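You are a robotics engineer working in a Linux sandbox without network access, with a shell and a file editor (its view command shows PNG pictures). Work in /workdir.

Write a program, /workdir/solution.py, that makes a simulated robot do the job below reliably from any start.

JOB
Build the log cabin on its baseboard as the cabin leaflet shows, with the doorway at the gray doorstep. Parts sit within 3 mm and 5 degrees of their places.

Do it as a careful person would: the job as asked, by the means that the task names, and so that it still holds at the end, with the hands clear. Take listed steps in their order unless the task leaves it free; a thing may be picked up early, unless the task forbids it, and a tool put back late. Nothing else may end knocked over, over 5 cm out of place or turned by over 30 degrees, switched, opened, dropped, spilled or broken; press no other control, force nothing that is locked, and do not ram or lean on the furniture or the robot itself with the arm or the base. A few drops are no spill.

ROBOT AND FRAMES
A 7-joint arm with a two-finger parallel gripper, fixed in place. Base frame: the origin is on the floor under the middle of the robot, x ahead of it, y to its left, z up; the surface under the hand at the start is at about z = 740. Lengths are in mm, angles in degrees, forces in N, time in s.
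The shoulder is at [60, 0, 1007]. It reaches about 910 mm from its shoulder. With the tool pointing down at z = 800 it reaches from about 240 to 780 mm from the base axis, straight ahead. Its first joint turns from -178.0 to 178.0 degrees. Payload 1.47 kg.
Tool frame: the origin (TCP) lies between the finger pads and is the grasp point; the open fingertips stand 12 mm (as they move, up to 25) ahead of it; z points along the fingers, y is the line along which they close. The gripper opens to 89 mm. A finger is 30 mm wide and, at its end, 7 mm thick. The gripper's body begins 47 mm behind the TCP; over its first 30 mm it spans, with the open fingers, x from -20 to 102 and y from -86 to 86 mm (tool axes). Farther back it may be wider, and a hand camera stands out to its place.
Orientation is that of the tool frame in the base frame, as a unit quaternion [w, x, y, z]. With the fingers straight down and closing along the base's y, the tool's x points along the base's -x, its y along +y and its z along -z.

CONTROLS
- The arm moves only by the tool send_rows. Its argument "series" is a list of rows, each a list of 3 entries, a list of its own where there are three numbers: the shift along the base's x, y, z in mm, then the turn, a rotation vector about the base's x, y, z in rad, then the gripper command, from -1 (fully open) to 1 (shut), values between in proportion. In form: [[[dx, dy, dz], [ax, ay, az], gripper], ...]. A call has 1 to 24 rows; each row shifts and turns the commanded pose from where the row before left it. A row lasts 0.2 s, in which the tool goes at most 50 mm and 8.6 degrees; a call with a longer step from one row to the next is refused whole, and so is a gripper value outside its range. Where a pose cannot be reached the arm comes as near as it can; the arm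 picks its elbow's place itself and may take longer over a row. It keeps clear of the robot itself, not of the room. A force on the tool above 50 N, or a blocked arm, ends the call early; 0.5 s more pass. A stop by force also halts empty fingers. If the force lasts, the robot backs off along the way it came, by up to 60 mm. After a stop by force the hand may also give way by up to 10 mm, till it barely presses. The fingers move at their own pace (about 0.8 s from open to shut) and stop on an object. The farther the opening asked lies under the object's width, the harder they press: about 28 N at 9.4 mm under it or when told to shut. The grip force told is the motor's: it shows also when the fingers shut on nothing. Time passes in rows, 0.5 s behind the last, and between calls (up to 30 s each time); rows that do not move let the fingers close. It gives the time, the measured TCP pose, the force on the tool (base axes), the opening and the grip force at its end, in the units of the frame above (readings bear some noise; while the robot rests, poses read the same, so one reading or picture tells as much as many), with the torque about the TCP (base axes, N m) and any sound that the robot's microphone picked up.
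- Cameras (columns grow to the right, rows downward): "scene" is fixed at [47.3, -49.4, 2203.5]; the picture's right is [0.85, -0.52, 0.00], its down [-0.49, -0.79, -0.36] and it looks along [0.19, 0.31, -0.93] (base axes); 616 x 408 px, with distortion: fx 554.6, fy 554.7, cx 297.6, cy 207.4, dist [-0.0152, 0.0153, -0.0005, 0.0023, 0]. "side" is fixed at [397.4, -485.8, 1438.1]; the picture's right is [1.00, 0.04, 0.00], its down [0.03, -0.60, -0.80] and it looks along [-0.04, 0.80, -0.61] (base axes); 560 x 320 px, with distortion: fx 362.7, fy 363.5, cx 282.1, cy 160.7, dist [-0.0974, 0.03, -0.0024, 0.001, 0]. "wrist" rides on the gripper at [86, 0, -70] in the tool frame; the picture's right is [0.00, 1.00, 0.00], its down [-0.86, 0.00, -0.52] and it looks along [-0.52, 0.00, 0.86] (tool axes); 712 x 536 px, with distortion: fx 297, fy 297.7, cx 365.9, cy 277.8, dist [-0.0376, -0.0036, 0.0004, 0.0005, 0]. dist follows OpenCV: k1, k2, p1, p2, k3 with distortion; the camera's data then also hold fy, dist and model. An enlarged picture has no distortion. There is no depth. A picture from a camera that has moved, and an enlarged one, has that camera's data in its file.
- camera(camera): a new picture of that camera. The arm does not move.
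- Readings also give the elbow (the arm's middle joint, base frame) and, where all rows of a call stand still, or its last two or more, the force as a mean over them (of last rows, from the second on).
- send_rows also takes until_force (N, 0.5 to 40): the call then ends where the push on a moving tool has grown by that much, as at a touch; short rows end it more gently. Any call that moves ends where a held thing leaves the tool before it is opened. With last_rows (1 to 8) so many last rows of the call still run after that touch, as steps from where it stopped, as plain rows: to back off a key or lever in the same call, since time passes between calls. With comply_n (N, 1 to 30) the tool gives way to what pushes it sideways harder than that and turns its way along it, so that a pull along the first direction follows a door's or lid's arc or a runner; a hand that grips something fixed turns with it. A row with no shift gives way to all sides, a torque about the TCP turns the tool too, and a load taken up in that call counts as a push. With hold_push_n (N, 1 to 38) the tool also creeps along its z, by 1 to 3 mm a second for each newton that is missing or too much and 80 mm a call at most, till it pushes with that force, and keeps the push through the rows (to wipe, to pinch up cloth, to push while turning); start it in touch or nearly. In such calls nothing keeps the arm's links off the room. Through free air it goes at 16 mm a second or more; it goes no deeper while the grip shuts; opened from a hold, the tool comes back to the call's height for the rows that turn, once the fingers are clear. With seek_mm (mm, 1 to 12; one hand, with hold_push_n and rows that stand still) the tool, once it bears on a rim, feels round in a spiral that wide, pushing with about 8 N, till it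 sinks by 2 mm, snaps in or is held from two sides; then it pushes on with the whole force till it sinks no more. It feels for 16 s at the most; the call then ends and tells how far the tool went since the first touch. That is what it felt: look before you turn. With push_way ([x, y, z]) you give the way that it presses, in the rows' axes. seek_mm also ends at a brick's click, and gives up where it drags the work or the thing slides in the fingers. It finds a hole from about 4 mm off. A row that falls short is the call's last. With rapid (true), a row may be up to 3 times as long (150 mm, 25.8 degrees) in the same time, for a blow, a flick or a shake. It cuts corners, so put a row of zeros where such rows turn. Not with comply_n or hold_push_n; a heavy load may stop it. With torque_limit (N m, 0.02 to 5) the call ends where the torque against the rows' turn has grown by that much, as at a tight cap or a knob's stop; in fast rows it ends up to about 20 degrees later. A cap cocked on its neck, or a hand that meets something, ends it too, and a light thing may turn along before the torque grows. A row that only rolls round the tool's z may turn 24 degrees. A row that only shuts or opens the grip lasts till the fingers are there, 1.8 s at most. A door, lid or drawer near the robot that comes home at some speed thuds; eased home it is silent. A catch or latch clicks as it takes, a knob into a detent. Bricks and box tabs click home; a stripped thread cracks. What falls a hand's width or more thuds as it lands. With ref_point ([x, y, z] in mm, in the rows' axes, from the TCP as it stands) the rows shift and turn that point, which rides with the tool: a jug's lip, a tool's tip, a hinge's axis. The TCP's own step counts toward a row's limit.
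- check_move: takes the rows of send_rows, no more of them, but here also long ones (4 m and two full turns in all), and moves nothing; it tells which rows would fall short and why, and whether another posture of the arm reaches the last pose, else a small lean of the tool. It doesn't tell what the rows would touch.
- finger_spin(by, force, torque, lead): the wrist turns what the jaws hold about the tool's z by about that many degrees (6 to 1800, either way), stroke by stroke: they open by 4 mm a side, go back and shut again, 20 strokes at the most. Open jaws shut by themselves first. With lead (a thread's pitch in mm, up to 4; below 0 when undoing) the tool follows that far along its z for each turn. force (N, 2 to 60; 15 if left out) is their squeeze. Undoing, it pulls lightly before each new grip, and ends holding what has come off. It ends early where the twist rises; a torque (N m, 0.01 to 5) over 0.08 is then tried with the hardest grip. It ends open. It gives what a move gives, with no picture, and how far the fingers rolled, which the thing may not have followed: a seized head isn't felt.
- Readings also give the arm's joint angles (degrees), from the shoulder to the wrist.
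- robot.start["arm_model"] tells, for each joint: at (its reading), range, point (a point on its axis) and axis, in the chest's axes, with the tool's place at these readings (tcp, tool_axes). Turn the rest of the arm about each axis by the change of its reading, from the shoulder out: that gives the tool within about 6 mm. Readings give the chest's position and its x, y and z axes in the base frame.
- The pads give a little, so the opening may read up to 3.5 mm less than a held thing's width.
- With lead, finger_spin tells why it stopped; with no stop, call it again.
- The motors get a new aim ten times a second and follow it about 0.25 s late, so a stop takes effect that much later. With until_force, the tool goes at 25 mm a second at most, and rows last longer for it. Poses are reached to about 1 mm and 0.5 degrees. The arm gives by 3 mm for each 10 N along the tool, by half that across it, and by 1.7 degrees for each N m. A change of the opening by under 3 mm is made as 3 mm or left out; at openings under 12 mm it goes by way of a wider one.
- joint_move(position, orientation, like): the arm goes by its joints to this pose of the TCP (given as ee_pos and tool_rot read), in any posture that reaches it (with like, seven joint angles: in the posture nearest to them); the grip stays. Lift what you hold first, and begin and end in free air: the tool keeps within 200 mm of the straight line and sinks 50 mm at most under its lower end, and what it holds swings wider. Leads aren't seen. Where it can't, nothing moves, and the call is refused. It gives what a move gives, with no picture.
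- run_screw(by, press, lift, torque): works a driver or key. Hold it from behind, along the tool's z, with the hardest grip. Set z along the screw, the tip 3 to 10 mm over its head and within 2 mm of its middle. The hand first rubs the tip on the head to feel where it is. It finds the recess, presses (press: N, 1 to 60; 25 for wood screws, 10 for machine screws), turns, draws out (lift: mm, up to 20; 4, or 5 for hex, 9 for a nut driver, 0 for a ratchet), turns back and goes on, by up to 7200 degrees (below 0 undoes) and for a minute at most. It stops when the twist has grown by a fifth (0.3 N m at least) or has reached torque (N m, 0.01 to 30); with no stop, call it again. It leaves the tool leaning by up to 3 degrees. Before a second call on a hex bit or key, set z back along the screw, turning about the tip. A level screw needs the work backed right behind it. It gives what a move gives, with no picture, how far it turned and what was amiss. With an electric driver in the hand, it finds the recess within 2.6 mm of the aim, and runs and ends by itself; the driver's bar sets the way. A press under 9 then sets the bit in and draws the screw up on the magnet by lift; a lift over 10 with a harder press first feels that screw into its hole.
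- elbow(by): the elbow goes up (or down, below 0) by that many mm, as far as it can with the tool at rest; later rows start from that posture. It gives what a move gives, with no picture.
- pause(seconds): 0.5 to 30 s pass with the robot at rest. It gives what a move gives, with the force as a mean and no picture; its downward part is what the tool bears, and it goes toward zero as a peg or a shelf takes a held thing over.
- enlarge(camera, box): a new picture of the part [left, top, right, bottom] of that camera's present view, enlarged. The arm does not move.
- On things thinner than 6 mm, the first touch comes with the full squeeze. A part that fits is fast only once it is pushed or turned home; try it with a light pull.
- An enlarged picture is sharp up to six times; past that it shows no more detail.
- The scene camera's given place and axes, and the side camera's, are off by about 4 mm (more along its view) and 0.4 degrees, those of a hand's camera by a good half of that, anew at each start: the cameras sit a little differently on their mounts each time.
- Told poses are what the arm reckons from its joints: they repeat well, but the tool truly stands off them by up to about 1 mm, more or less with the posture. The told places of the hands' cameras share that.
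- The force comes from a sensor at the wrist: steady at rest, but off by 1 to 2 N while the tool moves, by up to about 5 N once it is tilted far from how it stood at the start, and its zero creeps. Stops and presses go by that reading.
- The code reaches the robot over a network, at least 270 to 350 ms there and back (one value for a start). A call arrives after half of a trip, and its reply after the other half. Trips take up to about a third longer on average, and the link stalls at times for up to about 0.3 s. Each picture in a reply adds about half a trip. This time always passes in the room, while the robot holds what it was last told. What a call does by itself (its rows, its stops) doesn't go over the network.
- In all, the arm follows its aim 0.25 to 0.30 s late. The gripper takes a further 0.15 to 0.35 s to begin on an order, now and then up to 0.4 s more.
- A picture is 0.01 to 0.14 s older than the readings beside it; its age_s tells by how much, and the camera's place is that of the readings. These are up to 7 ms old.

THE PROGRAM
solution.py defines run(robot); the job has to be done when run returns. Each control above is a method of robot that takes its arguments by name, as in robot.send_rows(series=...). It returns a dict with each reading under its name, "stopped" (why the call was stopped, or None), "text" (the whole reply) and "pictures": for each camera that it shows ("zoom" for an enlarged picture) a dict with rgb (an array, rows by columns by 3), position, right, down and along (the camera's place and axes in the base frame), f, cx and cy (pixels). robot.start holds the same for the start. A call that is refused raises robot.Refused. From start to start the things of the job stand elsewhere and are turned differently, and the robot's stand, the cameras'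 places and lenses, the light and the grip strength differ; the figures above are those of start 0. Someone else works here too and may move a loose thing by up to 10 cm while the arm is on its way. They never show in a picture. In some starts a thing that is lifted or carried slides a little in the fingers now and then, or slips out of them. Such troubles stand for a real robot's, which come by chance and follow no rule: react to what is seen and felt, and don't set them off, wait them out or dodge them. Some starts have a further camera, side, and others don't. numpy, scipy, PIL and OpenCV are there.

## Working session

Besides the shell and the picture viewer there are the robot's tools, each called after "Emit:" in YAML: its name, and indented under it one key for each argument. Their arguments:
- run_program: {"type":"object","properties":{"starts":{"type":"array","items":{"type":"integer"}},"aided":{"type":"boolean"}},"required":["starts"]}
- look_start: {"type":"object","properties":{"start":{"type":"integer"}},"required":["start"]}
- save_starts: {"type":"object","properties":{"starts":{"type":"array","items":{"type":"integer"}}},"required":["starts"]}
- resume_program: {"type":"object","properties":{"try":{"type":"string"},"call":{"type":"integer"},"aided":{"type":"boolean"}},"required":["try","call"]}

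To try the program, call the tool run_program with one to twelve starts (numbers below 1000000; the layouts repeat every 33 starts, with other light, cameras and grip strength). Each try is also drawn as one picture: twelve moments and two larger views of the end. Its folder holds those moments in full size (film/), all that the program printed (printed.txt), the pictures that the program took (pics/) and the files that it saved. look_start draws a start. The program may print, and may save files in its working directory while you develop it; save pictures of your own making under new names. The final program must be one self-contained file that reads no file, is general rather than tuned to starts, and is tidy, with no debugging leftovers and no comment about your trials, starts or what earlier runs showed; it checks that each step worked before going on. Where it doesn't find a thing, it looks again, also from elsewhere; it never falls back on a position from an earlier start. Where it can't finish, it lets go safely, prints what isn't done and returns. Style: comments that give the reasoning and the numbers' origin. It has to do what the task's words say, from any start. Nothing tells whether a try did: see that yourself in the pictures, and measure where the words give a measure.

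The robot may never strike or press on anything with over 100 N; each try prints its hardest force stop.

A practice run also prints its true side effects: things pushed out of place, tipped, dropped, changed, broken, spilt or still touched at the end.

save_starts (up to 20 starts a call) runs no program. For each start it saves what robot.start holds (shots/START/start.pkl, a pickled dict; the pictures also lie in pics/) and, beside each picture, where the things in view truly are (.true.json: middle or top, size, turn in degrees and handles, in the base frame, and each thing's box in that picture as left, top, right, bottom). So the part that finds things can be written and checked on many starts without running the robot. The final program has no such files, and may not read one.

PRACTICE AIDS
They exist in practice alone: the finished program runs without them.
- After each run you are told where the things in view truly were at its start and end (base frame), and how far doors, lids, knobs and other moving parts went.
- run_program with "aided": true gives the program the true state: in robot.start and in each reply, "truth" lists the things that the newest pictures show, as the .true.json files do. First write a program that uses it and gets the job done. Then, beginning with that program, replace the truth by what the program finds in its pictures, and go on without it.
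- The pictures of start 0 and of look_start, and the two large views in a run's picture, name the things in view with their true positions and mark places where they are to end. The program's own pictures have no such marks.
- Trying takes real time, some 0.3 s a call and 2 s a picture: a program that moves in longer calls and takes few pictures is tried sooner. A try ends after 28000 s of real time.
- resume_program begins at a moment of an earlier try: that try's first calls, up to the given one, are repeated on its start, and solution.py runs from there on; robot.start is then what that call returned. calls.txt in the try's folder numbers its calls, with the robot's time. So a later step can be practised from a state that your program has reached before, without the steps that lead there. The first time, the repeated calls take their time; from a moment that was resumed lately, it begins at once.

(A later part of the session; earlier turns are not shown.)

View /workdir/runs/062_start160/film.png

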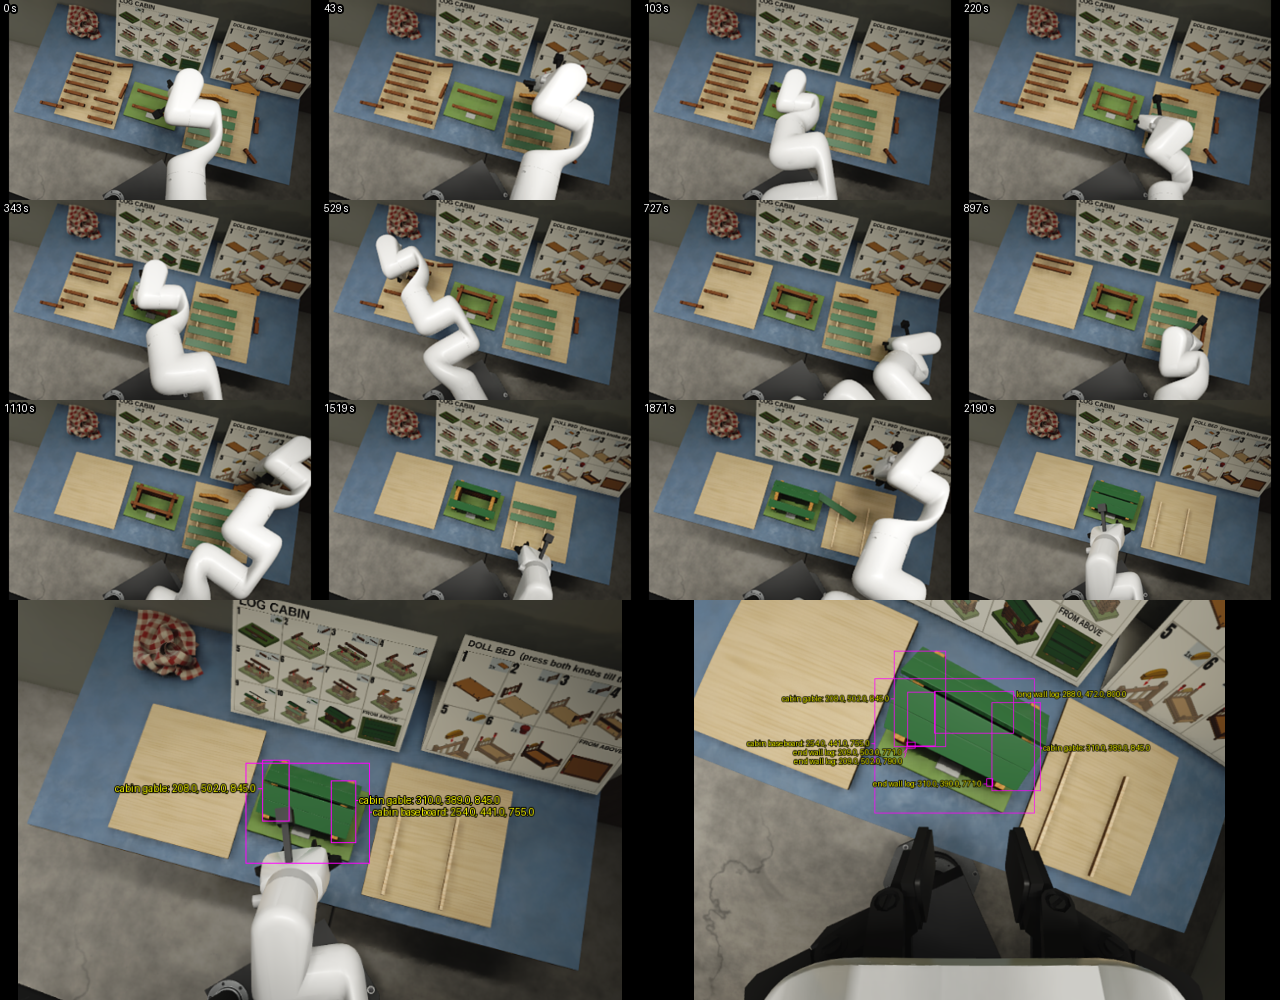

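```bash
cd /workdir; wc -l dev/*.py; cat dev/mk.sh; cat dev/10_base.py dev/40_arm.py
```

```text
    87 dev/10_base.py
   218 dev/20_shapes.py
    54 dev/25_seats.py
   251 dev/30_vision.py
   546 dev/35_world.py
   181 dev/40_arm.py
   278 dev/50_scout.py
   310 dev/60_plan.py
   390 dev/70_build.py
    37 dev/dbg.py
    20 dev/e1.py
    34 dev/e2.py
    34 dev/e3.py
    20 dev/e4.py
    19 dev/e5.py
    23 dev/e6.py
    55 dev/e7.py
     2 dev/load.py
    46 dev/xlib.py
   123 dev/zz_debug.py
  2728 total
#!/bin/bash
# usage: mk.sh [extra files] -> solution.py
cd /workdir && cat dev/[0-9][0-9]_*.py "$@" > solution.py
"""Builds the log cabin of the leaflet on its baseboard.

The hand's camera maps the table, and each part's pose is found by fitting a
model of its edges to pictures. A part that lies on its side is first turned
upright. Just above its seat the held part and the cabin are measured in one
picture, so that the errors of the camera's mount and of the arm cancel. Each
part is looked at again once it is let go. Lengths are in mm, angles in degrees.
"""
import collections
import contextlib
import copy
import functools
import itertools
import math

import cv2
import numpy as np
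from numpy.linalg import inv
from scipy.ndimage import map_coordinates
from scipy.spatial import ConvexHull
from scipy.spatial.transform import Rotation


# ---------------------------------------------------------------- geometry

UP = np.array([0.0, 0.0, 1.0])


def unit(v):
    v = np.asarray(v, float)
    return v / np.linalg.norm(v, axis=-1, keepdims=True).clip(1e-12)


def wrap(angle):
    return (angle + 180.0) % 360.0 - 180.0


def heading(v):
    return math.degrees(math.atan2(v[1], v[0]))


def level(angle):
    """The level unit vector with that heading."""
    return np.array([math.cos(math.radians(angle)), math.sin(math.radians(angle)), 0.0])


def shift(x=0.0, y=0.0, z=0.0):
    T = np.eye(4)
    T[:3, 3] = x, y, z
    return T


def turn(x=0.0, y=0.0, z=0.0):
    """The pose for a rotation vector in degrees."""
    T = np.eye(4)
    T[:3, :3] = cv2.Rodrigues(np.radians([x, y, z], dtype=float))[0]
    return T


def frame(axes, origin):
    T = shift(*origin)
    T[:3, :3] = axes
    return T


def carry(T, points):
    return np.asarray(points, float) @ T[:3, :3].T + T[:3, 3]


def twist(T):
    """Shift and rotation vector (degrees) of a pose, as six numbers."""
    return np.r_[T[:3, 3], Rotation.from_matrix(T[:3, :3]).as_rotvec(degrees=True)]


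def untwist(v):
    return shift(*v[:3]) @ turn(*v[3:])


def blend(a, b, share):
    """The pose that lies that share of the way from a to b."""
    return a @ untwist(share * twist(inv(a) @ b))


def angle_between(a, b):
    return math.degrees(math.acos(float(np.clip(unit(a) @ unit(b), -1, 1))))


# ---------------------------------------------------------------- the arm

SHOULDER = np.array([60.0, 0.0, 1007.0])
FULL_OPEN = 89.0
SHORT = "the arm fell short"


def upright_hand(yaw):
    """The tool's axes with the fingers straight down and the camera toward `yaw`."""
    return turn(z=yaw) @ turn(x=180)


def bearing(point):
    return heading(point - SHOULDER)


def radius(point):
    return float(np.hypot(*(point - SHOULDER)[:2]))


def stance(T, wrist=None):
    """A tool pose as x, y, z, yaw and lean (a level rotation vector), to be blended linearly.

    The yaw is unwrapped as the last joint needs it, whose zero has the camera
    pointing away from the robot. That joint's reading settles the doubtful half turn.
    """
    axis = np.cross(-UP, T[:3, 2])
    lean = unit(axis) * angle_between(-UP, T[:3, 2])
    ahead = bearing(T[:3, 3]) - (0.0 if wrist is None else wrist)
    yaw = ahead + wrap(heading((turn(*-lean) @ T)[:3, 0]) - ahead)
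    return np.r_[T[:3, 3], yaw, lean[:2]]


def posed(s):
    return shift(*s[:3]) @ turn(s[4], s[5]) @ upright_hand(s[3])


def strain(T):
    """How awkward a tool pose is: 0 when easy, 1 at the arm's limits."""
    # The link lengths are those of the arm's model: the wrist lies 247 mm behind the TCP and
    # 76 mm to the robot's side, and the stretched arm takes it 649 mm from the shoulder.
    way = T[:3, 2]
    out = T[:3, 3] - 247.0 * way - SHOULDER
    span = np.linalg.norm(out - 76.0 * unit(out - way * (out @ way)))
    wrist = abs(stance(T)[3] - bearing(T[:3, 3]))
    nearest = min(radius(T[:3, 3]), radius(SHOULDER + out))
    # Swung 107 degrees to the left, the elbow has to dodge the robot's mast. That is done for a
    # part that lies there, but not for a mere look or to set a part down.
    mast = min(0.9, (heading(out) - 85.0) / 19.0)
    # In turn: the arm stretched, the arm folded, the hand by the robot, the last joint at its end.
    return max(0.0, (span - 590.0) / 52.0, (260.0 - span) / 110.0, (250.0 - nearest) / 100.0,
               (wrist - 110.0) / 55.0, mast)


def shell(x0, x1, y0, y1, z0, z1, step):
    """Points on the faces of a box."""
    lines = [np.linspace(a, b, math.ceil(abs(b - a) / step) + 1)
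             for a, b in ((x0, x1), (y0, y1), (z0, z1))]
    points = np.stack(np.meshgrid(*lines), -1).reshape(-1, 3)
    return points[((points == [x0, y0, z0]) | (points == [x1, y1, z1])).any(1)]


@functools.lru_cache(None)
def hand_points(opening):
    """Points on the hand in the tool frame. All but the fingers have 5 mm to spare."""
    tip, half = tip_ahead(opening), opening / 2
    # A finger is 7 mm thick at its end and 32 mm at its joint, 60 mm farther back.
    fingers = [(x, side * (half + share * (7 + 0.42 * back)), tip - back)
               for x in (-15, -7.5, 0, 7.5, 15) for side in (-1, 1) for share in (0, 0.5, 1)
               for back in (0, 2.5, 5, 8, 12, 16, 21, 28, 36, 44)]
    return np.vstack([fingers,
                      shell(-25, 25, -half - 46, half + 46, -90, tip - 50, 12),     # linkage
                      shell(-43, 43, -62, 62, -150, -77, 16),                       # housing
                      shell(60, 107, -28, 28, -150, -50, 14),                       # camera
                      shell(-67, 55, -55, 55, -310, -95, 28)])                      # wrist


class Arm:
    """Moves the tool along straight, eased legs and keeps the newest readings."""

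    def __init__(self, robot):
        self.robot, self.readings = robot, robot.start
        self.asked = FULL_OPEN
        # The pose readings are biased against the told place of the hand's camera.
        # Everything is measured by that camera, so its pictures set the bias.
        self.bias = np.zeros(6)
        # Rows add up on the commanded pose, which the tool misses by some 0.3 mm at random.
        self.aim = self.pose
        self.agree_with(View(robot.start["pictures"]["wrist"]), 1.0)

    @property
    def pose(self):
        w, x, y, z = self.readings["tool_rot"]
        axes = turn(*self.bias[3:])[:3, :3] @ Rotation.from_quat([x, y, z, w]).as_matrix()
        return frame(axes, self.readings["ee_pos"] + self.bias[:3])

    @property
    def opening(self):
        return self.readings["opening"]

    @property
    def stance(self):
        return stance(self.aim, self.readings["joint angles"][6])

    def agree_with(self, view, share=0.15):
        before = self.pose
        self.bias += share * np.r_[(view.tool - before)[:3, 3], twist(view.tool @ inv(before))[3:]]
        self.aim = self.pose @ inv(before) @ self.aim

    def _rows(self, poses):
        grip = float(np.clip(1 - 2 * self.asked / FULL_OPEN, -1, 1))
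        return [[(b[:3, 3] - a[:3, 3]).tolist(),
                 Rotation.from_matrix(b[:3, :3] @ a[:3, :3].T).as_rotvec().tolist(), grip]
                for a, b in zip([self.aim] + poses, poses)]

    def send(self, poses, **options):
        """Goes through the poses, one for each row. Returns why it was stopped, or None."""
        for first in range(0, len(poses), 24):
            batch = poses[first:first + 24]
            self.readings = self.robot.send_rows(series=self._rows(batch), **options)
            self.aim = batch[-1]
            stop = self.readings["stopped"]
            if stop or "out of reach" in self.readings["text"]:
                self.aim = self.pose
                # An arm that halts to keep clear of the robot only needs another posture.
                return stop if stop and "near the robot" not in stop else SHORT
        for _ in range(4):
            if np.linalg.norm((self.pose - self.aim)[:3, 3]) < 4:
                return None
            self.readings = self.robot.pause(seconds=0.5)      # the arm lags on fast swings
        self.aim = self.pose
        return SHORT

    def path(self, goals, step=48.0, swing=8.0):
        """Poses for rows of at most `step` mm and `swing` degrees, slower near each goal."""
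        poses, a = [], self.stance
        for goal in goals:
            b = stance(goal)
            rows = max(np.linalg.norm((b - a)[:3]) / step,
                       np.linalg.norm((b - a)[3:]) * 1.05 / swing)
            count = math.ceil(rows + 1.2) if rows > 0.3 else 1
            pace = np.minimum(1.0, np.minimum(np.arange(count), np.arange(count)[::-1]) * 0.6 + 0.4)
            poses += [posed(a + (b - a) * share) for share in pace.cumsum() / pace.sum()]
            a = b
        return poses

    def move(self, *goals, step=48.0, swing=8.0, **options):
        return self.send(self.path(goals, step, swing), **options)

    def settle(self, share=0.2):
        """Waits in free air till the tool is at rest, and learns where rows really lead."""
        for _ in range(5):
            before = self.pose
            self.readings = self.robot.pause(seconds=0.5)
            if np.linalg.norm(twist(inv(before) @ self.pose)) < 0.6:
                break
        self.aim = blend(self.aim, self.pose, share)

    @property
    def winding(self):
        """Rows let joints 1 and 3 drift against each other, till one of them comes to its end."""
        return abs(self.readings["joint angles"][2])

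    def raise_elbow(self):
        self.readings = self.robot.elbow(by=200)
        self.aim = blend(self.aim, self.pose, 0.5)

    def unwind(self, T):
        """Goes by the joints to a pose in free air, in a posture like that of the start."""
        ahead = bearing(T[:3, 3])
        x, y, z, w = Rotation.from_matrix(T[:3, :3]).as_quat()
        self.readings = self.robot.joint_move(
            position=T[:3, 3].tolist(), orientation=[w, x, y, z],
            like=[ahead, 0.0, 0.0, 100.0, 0.0, 80.0, ahead - stance(T)[3]])
        self.aim = self.pose

    def grip(self, opening):
        self.asked = opening
        self.send([self.aim])
```

```bash
cd /workdir; cat dev/50_scout.py
```

```text
# ---------------------------------------------------------------- getting about and looking

SIGHT = unit([-0.19, 0.0, 0.98])   # the middle of what the hand's camera sees past the fingers
HIGH = 1040.0                      # with the tool this high, nothing on the table is in the way


class Trouble(Exception):
    """A step didn't work out. The message says how."""


def aimed(target, distance, yaw, sight):
    """The tool pose from which the hand's camera sees the target along that sight line."""
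    T = upright_hand(yaw)
    now = T[:3, :3] @ SIGHT
    T = turn(*unit(np.cross(now, sight)) * angle_between(now, sight)) @ T
    return shift(*target - distance * sight - carry(T, EYE[:3, 3])) @ T


def vantages(target, distance, yaw, sight):
    """Reachable tool poses for seeing the target, from the wished one to ever less alike."""
    changes = itertools.product((0, -30, 30, -60, 60), range(0, 61, 10), range(0, 360, 30),
                                (0, 50, 100, 170, 250))
    for swing, tilt, way, more in sorted(changes, key=lambda c: abs(c[0]) / 3 + c[1] + c[3] / 5):
        line = turn(*tilt * level(way))[:3, :3] @ sight
        if line[2] < -0.55 and (tilt or not way):
            T = aimed(target, distance + more, yaw + swing, line)
            if strain(T) < 0.85:
                yield T


def eased(T):
    """The pose, drawn in toward the robot or out from it as far as the arm's reach asks."""
    way = level(bearing(T[:3, 3]))
    poses = [shift(*gap * way) @ T for gap in sorted(range(-200, 201, 20), key=abs)]
    return min(poses, key=lambda pose: round(max(0.8, strain(pose)), 2))


class Scout:
    """Moves the hand about the table without touching anything, and keeps the map of it."""

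    def __init__(self, robot):
        self.robot, self.arm = robot, Arm(robot)
        self.lens = View(robot.start["pictures"]["wrist"])
        self.mount, self.cast = np.eye(4), np.zeros(2)
        self.world, self.mapped = None, False
        self.surveys = 0
        self.held, self.hold = None, None      # the part in the hand, and its pose in the tool's
        self.droop = 0.0                       # how much lower than that it may have come to hang

    def room(self, T, enough=15.0, world=None):
        """How far the hand, with what it holds, stays from everything when the tool is at T."""
        points = hand_points(round(self.arm.opening))
        if self.held:
            part = carry(self.hold, self.held.shape.at[::4])
            points = np.vstack([points, part, part - self.droop * T[2, :3]])
        return (world or self.world).clearance(carry(T, points), (), enough)

    def way_to(self, goal):
        """The lowest free way to the goal: up, across (or in a bow round the robot) and down."""
        start, world = self.arm.aim, self.world
        if world is None:
            return shift(z=max(0.0, HIGH - start[2, 3])) @ start, goal
        if min(self.room(start), self.room(goal)) < 1:
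            world = world.tightened()
        ends = [(T, self.room(T, world=world) - 2) for T in (start, goal)]
        ease = max(0.97, strain(start), strain(goal)) + 0.02

        def is_clear(T, margin):
            # Fast rows cut corners, so the hand keeps its margin. Only straight over the way's ends
            # may it be as near to things as it is at these.
            for end, room in ends:
                aside = np.r_[(T - end)[:2, 3], twist(inv(end) @ T)[3:]]
                margin = min(margin, room + 0.3 * np.linalg.norm(aside))
            return self.room(T, world=world) > margin

        middle = posed((self.arm.stance + stance(goal)) / 2)
        wide = shift(*(450 - radius(middle[:3, 3])) * level(bearing(middle[:3, 3]))) @ middle
        ways = [[goal]]
        for height in np.arange(min(start[2, 3], goal[2, 3]), HIGH + 100, 25.0):
            a, b, c, d = (eased(shift(z=max(0.0, height - T[2, 3])) @ T)
                          for T in (start, middle, wide, goal))
            ways += [[a, d, goal], [a, b, d, goal], [a, c, d, goal]]
        for margin, way in itertools.product((13.0, 7.0, 2.5), ways):
            poses = self.arm.path(way, step=15.0, swing=6.0)
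            if all(strain(T) < ease for T in poses) and all(is_clear(T, margin) for T in poses):
                return way
        raise Trouble("there is no free way for the hand")

    def travel(self, goal):
        """Goes there in free air. Where its joints must swing far, the arm needs a second go."""
        arm = self.arm
        for attempt, pace in enumerate((1.0, 0.6, 0.6, 0.4, 0.4)):
            stop = arm.move(*self.way_to(goal), step=48.0 * pace, swing=8.0 * pace)
            if stop not in (None, SHORT):
                break
            if stop or arm.winding > 35:
                arm.raise_elbow()
            if not stop and (arm.winding < 70 or attempt > 1):
                return
            if arm.winding >= 70 or attempt == 2:
                self.straighten()
        raise Trouble(stop)

    def straighten(self):
        """Resets the arm's posture. A move by the joints may sink by 50 mm, so the hand goes up."""
        arm = self.arm
        ahead = min(bearing(arm.aim[:3, 3]), 85.0)
        rest = shift(*SHOULDER[:2], HIGH + 40) @ turn(z=ahead) @ shift(x=530) @ upright_hand(0)
        stop = arm.move(*self.way_to(rest))
        if stop not in (None, SHORT):
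            raise Trouble(stop)
        if arm.pose[2, 3] > HIGH - 80:
            # If the joints find no way, nothing moves, and the present posture has to do.
            with contextlib.suppress(self.robot.Refused):
                arm.unwind(rest)

    def go(self, *goals, **options):
        stop = self.arm.move(*goals, **options)
        if stop:
            raise Trouble(stop)

    def shot(self, points):
        """An enlarged picture of the points and their surroundings from where the hand is."""
        self.arm.settle()
        self.lens.T = self.arm.pose @ EYE
        pixels = self.lens.project(points)[0]
        # Outside these bounds the picture shows only the hand or is blurred by the lens.
        low = np.clip(pixels.min(0), [60, 0], [560, 280])
        high = np.clip(pixels.max(0), low + 100, [660, 380])
        picture = self.robot.enlarge(camera="wrist", box=[int(c) for c in (*low, *high)])
        view = View(picture["pictures"]["zoom"], self.arm.opening, self.mount, self.cast)
        self.arm.agree_with(view)
        return view

    def look(self, target, span, distance, yaw, sight):
        """A picture of all within `span` of the target, from as near the wished place as may be."""
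        for T in vantages(target, distance, yaw, sight):
            if self.room(T, enough=25.0) >= 25.0 if self.world else T[2, 3] >= HIGH:
                self.travel(T)
                return self.shot(target + [span * level(angle) for angle in range(0, 360, 30)])
        raise Trouble("there is no place to look from")

    def look_across(self, body, swing=0.0):
        """Two pictures of a part, 20 degrees to either side of it, which gives its height."""
        across = 0.36 * level(heading(body.T[:3, 0]) + 90 + swing)
        across *= np.sign(across @ (body.middle - self.arm.pose[:3, 3]) + 1e-6)
        length = body.size[0]
        return [self.look(body.middle, length / 2 + 45, 170 + 0.6 * length,
                          bearing(body.middle), unit(side * across - UP)) for side in (1, -1)]

    def find_table(self):
        """Finds the table with the fixed camera; if that fails, the hand's camera looks round."""
        scene = View(self.robot.camera(camera="scene")["pictures"]["scene"])
        scene.cast = colour_cast([scene])
        table, views = find_table([scene]), []
        here = self.arm.pose[:3, 3]
        for swing, tilt in itertools.product((-100, -50, 0, 50, 100), (20, 55)):
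            if table is None:
                yaw = bearing(here) + swing
                self.travel(eased(shift(*here[:2], HIGH + 100) @ turn(*tilt * level(yaw - 90))
                                  @ upright_hand(yaw)))
                self.arm.settle()
                picture = self.robot.camera(camera="wrist")["pictures"]["wrist"]
                views.append(View(picture, FULL_OPEN))
        if views:
            table = find_table(self.balance(views))
        if table is None:
            raise Trouble("the table isn't to be seen")
        return table

    def balance(self, views):
        self.cast = colour_cast(views)
        for view in views:
            view.cast = self.cast
        return views

    def survey(self, table):
        """Pictures of the table's front part in two rows, which overlap by half.

        Each new survey looks from other places than the last.
        """
        sight = unit(0.2 * min(self.surveys, 1) * level(137.0 * self.surveys) - UP)
        self.surveys += 1
        side = np.sign(carry(inv(table), self.arm.pose[:3, 3])[0] + 1e-6)
        spots = [(side * way * u, depth - TABLE[1] / 2, 10.0)
                 for way, depth in ((1, 110), (-1, 300)) for u in (460, 230, 0, -230, -460)]
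        return [self.look(spot, 270.0, 400.0, heading(table[:3, 1]), sight)
                for spot in carry(table, spots)]

    def look_round(self):
        """Pictures of the cabin from above and from four sides, each time from other ones."""
        middle = carry(self.world.base.T, [0, 0, 40])
        ahead, swing = heading(self.world.table[:3, 1]), 34.0 * self.surveys % 90 - 45
        self.surveys += 1
        sights = [unit(slant * level(ahead + swing + way) - UP)
                  for slant, way in ((0.5, 90), (0.5, 0), (0.5, -90), (0.4, 180), (0, 0))]
        return [self.look(middle, 170.0, 290.0, ahead, sight) for sight in sights]

    def map_table(self):
        """Makes the map, and calibrates the hand's camera on the baseboard."""
        self.world, self.mount = None, np.eye(4)
        table = self.find_table()
        views = self.balance(self.survey(table))
        table = next(T for T in (find_table(views), table) if T is not None)
        base = find_base(views, table)
        if base is None:
            raise Trouble("the baseboard isn't to be seen")
        self.world = World(views, table, base)
        self.world.discover(views)
        # Seen from all round, the baseboard tells how the camera sits on the hand,
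        # except for how high; a touch between the sills supplies that.
        ahead = heading(table[:3, 1])
        for swing, tilt, way in ((0, 25, 180), (0, 20, 0), (75, 22, 150), (75, 12, -90),
                                 (-75, 12, 90), (-75, 22, 210)):
            sight = -unit(UP + math.tan(math.radians(tilt)) * level(ahead + way))
            views.append(self.look(base.T[:3, 3], 170.0, 270.0, ahead + swing, sight))
        fit([base], views, [4, 4, 4, 0.1, 0.1, 1], self.world.loose)
        base.T = shift(z=self.feel(base.T) - base.T[2, 3]) @ base.T
        self.mount = fit([base], views, [4, 4, 0.2, 0.1, 0.1, 1], self.world.loose, (4, 2, 1.5),
                         mount_slack=[3, 3, 3, 0.4, 0.4, 0.4])
        if base.match < 0.6:
            raise Trouble("the pictures of the baseboard don't agree")
        self.world = World(views, table, base)
        self.world.discover(views)
        self.world.infer_rails()
        self.mapped = True

    def feel(self, spot):
        """The height at which the shut fingers touch down on a spot of the baseboard."""
        self.arm.grip(0.0)
        T = min((spot @ shift(z=tip_ahead(0)) @ upright_hand(yaw) for yaw in (0, 180)), key=strain)
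        self.travel(shift(z=40) @ T)
        self.go(shift(z=14) @ T)
        touched = self.arm.move(shift(z=-10) @ T, step=2.0, until_force=3.5)
        height = self.arm.pose[2, 3] - tip_ahead(0)
        self.go(shift(z=50) @ T)
        if not touched or abs(height - TABLE_Z - BASE_H) > 4:
            raise Trouble("the fingers didn't meet the baseboard")
        return height

    def examine(self, body, again=False):
        """Looks at a loose part closely and tells anew what lies there."""
        world, seen, middle = self.world, body.T, body.middle
        views = self.look_across(body, again * 45.0 * (-1) ** self.surveys)
        fallen = world.on_base(body) or world.raised(body)
        world.loose.remove(body)
        if fallen and world.confirm(body, views):
            return body
        found = [new for new in world.revise(views, middle) if new.kind == body.kind]
        for new in found:
            if np.linalg.norm(new.middle - middle) < 25:
                return new
        if not (found or fallen) and world.confirm(body, views):       # it may lean on another
            return body
        if again:
            raise Trouble(f"the {body.name} isn't where it was seen")
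        # Either it has moved, and gets a look of its own there, or it shows badly from here.
        if not found:
            body.T = seen
            world.loose.append(body)
        return self.examine(found[0] if found else body, again=True)

    def take_stock(self):
        """Surveys the table anew, and searches for the parts that are then still missing."""
        world = self.world
        views = self.survey(world.table)
        world.start_afresh(views)
        for first in (True, False):
            if not (world.missing or first and world.surplus):
                return
            views += self.look_round()
            # Of a kind that there are too many of, some may be pieces of the missing part.
            world.loose = [body for body in world.loose if body.kind not in world.surplus
                           or body.match > 0.6 and not (world.on_base(body) or world.raised(body))]
            for kind in list(world.missing.elements()):
                world.search(views, kind)
            world.discover(views)
```

```bash
cd /workdir; cat dev/60_plan.py
```

```text
# ---------------------------------------------------------------- grips and ways

HOVER = 50.0                       # the hand comes to a part, and leaves it, straight over this way
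APPROACH = 36.0                    # from so high a part is lowered into its seat: nearly two logs
FINGER_W = 30.0
PUSH_GAP = 6.0                     # so far behind a part the fingers come down to push it
OVERHANG = 2.5                     # how far past a ledge the middle of a part's weight is let go


class Grip:
    """A way to take a part across its section, and the opening to come with."""

    def __init__(self, body, tool, hold, width, opening):
        self.body, self.width, self.opening = body, width, opening
        self.tool = tool           # the tool's pose in the part's frame
        self.hold = hold           # the part's pose in the tool frame, once the pads have shut

    @property
    def T(self):
        return self.body.T @ self.tool


def grips(world, body, for_seating):
    """The grips on a part, best first.

    For seating, the pads lie flat on the part, and its end (a doorway log's notched one) lies
    45 to 97 mm ahead, where the camera measures it well.
    """
    half = body.size[0] / 2
    best = {"door": -13.0}.get(body.kind, max(0.0, half - 88))
    stations = [best + s * gap for gap in (0, 5, 10, 18, 30, 45, 62, 80) for s in (-1, 1)][1:]
    rises = {"slat": (1.5, 2.5), "gable": (13.0, 22.0)}.get(body.kind, (2.5, 6.0, 10.5))
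    if body.kind == "slat" and body.low[2] > world.ground(body.middle[None])[0] + 5:
        rises = (-0.5, *rises)     # on the rails there is room to take it by its whole thickness
    if not body.upright:
        rises = (2.5, 6.0)
        if body.kind == "gable":                               # foot to apex, or foot to lip
            rises, stations = (2.5, 6.0, 10.5), (0, -7, 7, -half - 1, half + 1)
    pitches = (0, -10, 10, -20, 20) if for_seating else (0, -15, 15, -30, 30, -45, 45)
    rolls = (0,) if for_seating else (0, -10, 10, -20, 20)
    if not for_seating and abs((body.T @ body.resting)[2, 1]) > 0.4:
        rolls += (-40, 40)                                     # it leans, so the pads must turn it
    spares = (12.0, 6.0) if body.match > 0.55 else (20.0, 12.0, 6.0)
    # A doorway log is short enough to be taken by its ends too.
    flips = (0, 180, 90, 270) if body.kind == "door" and not for_seating else (0, 180)
    options = itertools.product(flips, stations, rises, pitches, rolls, spares)

    def cost(option):
        flip, along, rise, pitch, roll, spare = option
        return (abs(along - best) / 20 + rises.index(rise) + abs(pitch) / 15 + abs(roll) / 5
                + 1.5 * spares.index(spare) + wrists[flip] / 200 + flip % 180 / 20
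                + 6 * failures[flip, along])

    frames = {flip: body.resting @ turn(z=flip) for flip in flips}
    wrists = {flip: abs(wrap(heading((body.T @ F)[:3, 0]) - bearing(body.middle)))
              for flip, F in frames.items()}
    # Where a grip has failed, something unseen may be in the way.
    failures = {(flip, along): sum(math.dist(carry(body.T @ F, [along, 0, 0])[:2], miss[:2, 3]) < 25
                                   for miss in world.misses)
                for flip, F in frames.items() for along in stations}
    sections = {}
    for flip, along, rise, pitch, roll, spare in sorted(options, key=cost):
        if abs(along) > (13 if flip % 180 else half + 1) or for_seating and (
                not 45 <= half - along <= 97 or body.kind == "door" and flip):
            continue
        if (flip, along) not in sections:
            points = carry(inv(frames[flip]), body.shape.at)
            across = points[abs(points[:, 0] - along) < 15, 1]
            sections[flip, along] = across.min(), across.max(), points[:, 2].min()
        low, high, under = sections[flip, along]
        # `rise` is the height of the fingertips' lowest corner over the part's underside.
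        height = under + rise + 15 * abs(math.sin(math.radians(pitch))) \
            + (high - low) / 2 * abs(math.sin(math.radians(roll)))
        tips = frames[flip] @ shift(along, (low + high) / 2, height)
        hand = turn(y=pitch) @ turn(x=180) @ shift(z=-tip_ahead(high - low))
        tool = tips @ turn(x=roll) @ hand
        # Each pad has to reach 3 mm down a side of the part.
        x, y, z = carry(inv(tool), body.shape.at).T
        pinched = y[(abs(x) < 14) & (z < tip_ahead(high - low) - 3)]
        if min(pinched.max(initial=0), -pinched.min(initial=0)) > (high - low) / 2 - 2:
            # Rolled pads may or may not turn the part with them, so half of the roll is assumed.
            yield Grip(body, tool, inv(tips @ turn(x=roll / 2) @ hand), high - low,
                       min(FULL_OPEN, high - low + spare + 0.4 * abs(roll)))


def is_free(world, grip):
    """Do the hand, on its way in and as it shuts, and the part, on its way out, stay clear?"""
    body, hand = grip.body, hand_points(round(grip.opening))
    way = [grip.T @ shift(z=-back) for back in (0, 12, 28, HOVER)]
    return (all(world.clearance(carry(T, hand), (), 2) >= 1.3 for T in way)
            and world.clearance(carry(grip.T, hand_points(round(grip.width))), [body], 2) >= 1.3
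            and all(world.clearance(carry(T @ inv(grip.tool), body.shape.at[::4]), [body], 2) > 0
                    for T in way[1:])
            and max(strain(way[0]), strain(way[-1])) < 0.95
            and all(abs(twist(inv(miss) @ grip.T)).max() > 8 for miss in world.misses))


def any_grip(world, body):
    options = grips(world, body, for_seating=False)
    return next((grip for grip in options if is_free(world, grip)), None)


def is_near(world, body, seat):
    """Does the part lie in its seat, or a slat at least in line with it?"""
    offs = [twist(inv(world.base.T @ seat.T @ twin) @ body.T) for twin in TWINS[seat.kind]]
    limits = [30 if seat.kind == "slat" else 4, 4, 4, 10, 5, 5]
    return any((abs(off) < limits).all() for off in offs)


def seating(world, seat, grip):
    """The pose, in the baseboard's frame, in which a part so gripped can be let go; or None."""
    def cost(T):
        # Of two easy ways, the one with less turning of the hand has the shorter carry.
        return max(0.6, strain(T)) + abs(stance(T)[3] - stance(grip.T)[3]) / 1000

    # The slats already on the roof are known less exactly than the walls.
    hand, gap = hand_points(round(grip.width + 8)), 1.5 if seat.kind == "slat" else 0.4
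    for entry in seat.entries:
        over = shift(*APPROACH * (world.base.T @ entry)[:3, 2])
        poses = [entry @ twin for twin in TWINS[seat.kind]]
        tools = [(world.base.T @ pose @ inv(grip.hold), pose) for pose in poses]
        for T, pose in sorted(tools, key=lambda pair: cost(pair[0])):
            if T[2, 2] < -0.7 and max(strain(T), strain(over @ T)) < 0.95 and all(
                    world.clearance(carry(T @ shift(z=-back), hand), [grip.body], 2) > gap
                    for back in (0, 10, 25)):
                return pose
    return None


def free_spots(world, body):
    """Poses in which the part would lie as now, but level, clear of all and easy to reach."""
    under = carry(inv(body.resting), body.shape.points)[:, 2].min()
    spots = carry(world.table, [(u, v, 0) for u in range(-560, 561, 20)
                                for v in range(60 - int(TABLE[1] / 2), 61, 20)])
    spots = [spot for spot in spots if not world.behind_cabin(spot)]
    for spot in sorted(spots, key=lambda p: abs(radius(p) - 480) + math.dist(p, body.middle) / 4):
        for swing in (0, 180, 90, -90):
            T = (shift(*spot[:2], world.ground(spot[None])[0] - under)
                 @ turn(z=heading(world.table[:3, 0]) + swing) @ inv(body.resting))
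            points = carry(T, body.shape.at[::4])
            if np.ptp(world.ground(points)) == 0 and world.has_room(points, 22.0, body):
                # An upright part is to go to its seat from there, by one of the best grips.
                best = itertools.islice(grips(world, Body(body.kind, T), for_seating=True), 12)
                if not body.upright or any(is_free(world, grip) for grip in best):
                    yield T


def ledge_spots(world, body):
    """Poses on the boards' edges from which a lying part rolls off once it is let go.

    The 9 mm drop gives a log a quarter turn; a gable, whose foot is to overhang, stays leaning
    on the edge.
    """
    lying = inv(body.resting)
    low = carry(lying, body.shape.points).min(0)
    weight = carry(lying, body.shape.weight)
    spots = []
    for board, yaw, flip in itertools.product(world.boards, (0, 90, 180, 270), (0, 180)):
        pose = turn(z=flip) @ shift(0, -weight[1], -low[2]) @ lying
        if body.kind != "gable" or pose[1, 2] > 0:
            half = abs(carry(turn(z=yaw), board.shape.high))
            reach = half[0] + 0.6 * low[0]
            for along in np.arange(-reach, reach, 15.0):
                edge = board.T @ turn(z=yaw) @ shift(along, -half[1] - OVERHANG, BOARD_H)
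                beyond = max(0.0, abs(along) - low[0] + 5 - half[0])   # past the board's corner
                spots.append((abs(radius(edge[:3, 3]) - 480) + 15 * beyond, edge, pose))
    for _, edge, pose in sorted(spots, key=lambda spot: spot[0]):
        points = carry(pose, body.shape.at[::4])
        swept = carry(edge, np.vstack([points, points - [0, 16, 5], points - [0, 32, 5]]))
        if not (world.inset(swept) > 10 and world.has_room(swept, 12.0, body)):
            continue
        way = righting(edge @ pose) if body.kind == "gable" else ()
        if all(strain(T) < 0.8 and world.clearance(carry(T, hand_points(0)), (), 2) > 1.3
               for T in way):
            yield edge @ pose


def pushing(*frames):
    """Tool poses that have the shut fingers' narrow side at each frame, facing along its x."""
    ways = [[T @ shift(-FINGER_W / 2, 0, tip_ahead(0)) @ upright_hand(yaw) for T in frames]
            for yaw in (0, 180)]
    return min(ways, key=lambda way: max(map(strain, way)))


def righting(T):
    """The way on which the shut fingers stand up a gable that was let go on a ledge.

    As the gable rises round the ledge, its foot's upper edge goes from 25 mm before the ledge
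    and 13 mm up, first inward and then steeply down. The fingers follow that edge, which would
    jam if it had to slide along them.
    """
    weight = carry(T, SHAPES["gable"].weight) - (GABLE_W / 2 + BOARD_H) * UP
    ledge = shift(*weight) @ turn(z=heading(T[:3, 2])) @ shift(x=OVERHANG)
    return pushing(*(ledge @ shift(-gap, 0, height)
                     for gap, height in ((40, 10), (19, 9.5), (16, 2.5), (13, 2.5))))


def nudges(world, body, seat, past):
    """The ways on which the shut fingers push a gable or slat along to its seat, or so far past.

    Across the roof a slat goes with the gables, so these are held to less than half the tolerance.
    """
    error = (body.T - world.base.T @ seat.T)[:3, 3]
    gables = [(other, 2.0, 0) for other in SEATS if other.kind == "gable"]
    jobs = {"gable": [(seat, 1.3, past)], "slat": gables + [(seat, 1.6, past)]}
    for pushed, limit, beyond in jobs.get(seat.kind, ()):
        place = world.base.T @ pushed.T
        off = error @ place[:3, 0]
        if abs(off) > limit:
            end = (shift(*place[:3, 3]) @ turn(z=heading(-off * place[:3, 0]))
                   @ shift(SHAPES[pushed.kind].low[0], 0, -4))
            yield pushing(end @ shift(x=-abs(off) - PUSH_GAP), end @ shift(x=beyond))


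def pushes(body):
    """Headings, and tool poses from which the shut fingers could push a part that way."""
    for lean, aside, rise, yaw, way in itertools.product(
            (0, -20, 20), (0, -4, 4), (3.0, 10.5), (90, -90, 0, 180), (90, 270, 0, 180)):
        ahead = heading(body.T[:3, 0]) + way
        points = carry(turn(z=-ahead) @ body.T, body.shape.at)
        tail = points[points[:, 0] < points[:, 0].min() + (8 if way % 180 else 3)]
        behind = PUSH_GAP + (7 if yaw % 180 else FINGER_W / 2)
        if rise < np.ptp(tail[:, 2]) - 2.8:
            tips = shift(tail[:, 0].min() - behind, tail[:, 1].mean() + aside,
                         tail[:, 2].min() + rise)
            yield ahead, (turn(z=ahead) @ tips @ turn(x=lean) @ shift(z=tip_ahead(0))
                          @ upright_hand(yaw))


def drags(body):
    """Headings, and tool poses from which the shut fingers could come down on a part to drag it."""
    top = shift(*body.middle[:2], body.points[:, 2].max() + 4) @ turn(z=heading(body.T[:3, 0]))
    ways = [90, 270] + [way + slant for slant in (0, -6, 6, -15, 15, -35, 35) for way in (0, 180)]
    for lean, station, yaw, way in itertools.product(
            (0, -12, 12, -24, 24), (0, -0.25, 0.25, -0.45, 0.45), (0, 180), ways):
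        yield heading(body.T[:3, 0]) + way, (top @ shift(x=station * body.size[0]) @ turn(x=lean)
                                             @ shift(z=tip_ahead(0)) @ upright_hand(yaw))


def hindrance(world, body):
    """The built-in part that has to come off again if another has fallen where walls shut it in."""
    def frees(parts):
        rest = copy.copy(world)
        rest.placed = [other for other in world.placed if other not in parts]
        return any_grip(rest, body) is not None

    if body not in world.strays or not (world.on_base(body) or frees(world.placed)):
        return None
    loosest = [other for other in world.topmost[::-1] if any_grip(world, other)]
    return max(loosest, key=lambda other: frees([other]), default=None)


def freeing(world, body, anyhow=False):
    """How the shut fingers move a hemmed-in part: whether they drag, and from where to where.

    They go as far as it takes for a grip or else, off the baseboard, to where it has more room.
    When nothing else is left to try, they move it anyhow, as it may then come to lie better.
    """
    here, leaning = body.T, (body.T @ body.resting)[2, 2] < 0.99
    # A sample of the grips is enough, and one that is found so has some room to spare.
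    sample = list(grips(world, body, for_seating=False))
    sample = sample[::1 + len(sample) // 400]

    @functools.lru_cache(None)
    def outcome(ahead, distance):
        """None if the part can't go so far; else 1000 if it can be gripped there, or its room."""
        points = carry(turn(z=-ahead) @ here, body.shape.at)
        points = points[points[:, 2] > points[:, 2].min() + 3]
        if world.raised(body):                 # only its nose can run into something
            points = points[points[:, 0] > points[:, 0].max() - 10]
        gaps = [world.clearance(carry(turn(z=ahead) @ shift(x=gone), points), [body], 2)
                for gone in range(0, distance + 1, 5)]
        # The part may brush along what it lies against, and along the table's edge.
        insets = [world.inset(body.middle + gone * level(ahead)) for gone in (0, distance)]
        if min(gaps) < min(0.0, gaps[0]) - 1.5 or insets[1] < min(40.0, insets[0] - 1):
            return None
        body.T = shift(*distance * level(ahead)) @ here
        poses, ground, worth = [body.T], world.ground(body.points), world.room_round(body)
        if leaning and np.ptp(ground) == 0:    # it may have dropped off what propped it up
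            poses.append(body.laid_on(ground[0]))
        if any(is_free(world, grip) for body.T in poses for grip in sample):
            worth = 1000
        body.T = here
        return worth

    room = world.room_round(body)
    best = room - 10 if anyhow else 999 if world.on_base(body) else room + 2, None
    ways = [(False, PUSH_GAP + 3, *way) for way in pushes(body)]
    ways += [(True, 0, *way) for way in drags(body) if not world.raised(body)]
    # A way along which the part has failed to budge isn't tried again.
    for spot, dragged, way in world.shoves:
        if math.dist(spot, body.middle) < 6:
            ways = [w for w in ways if w[0] != dragged or abs(wrap(w[2] - way)) > 20]
    for drag, slack, ahead, start in ways:
        if strain(start) > 0.9 or any(
                world.clearance(carry(start @ shift(z=-back), hand_points(0)), (), 2) < 1
                for back in (0, 20, HOVER)):
            continue
        for distance in (10, 20, 30, 45, 60, 80, 100, 120, 140):
            end = shift(*(distance + slack) * level(ahead)) @ start
            if (strain(end) > 0.9 or world.clearance(carry(end, hand_points(0)), [body], 2) < 0
                    or outcome(ahead, distance) is None):
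                break
            if outcome(ahead, distance) > best[0]:
                best = outcome(ahead, distance), (drag, start, end)
            if best[0] == 1000:
                return best[1]
    return best[1]
```

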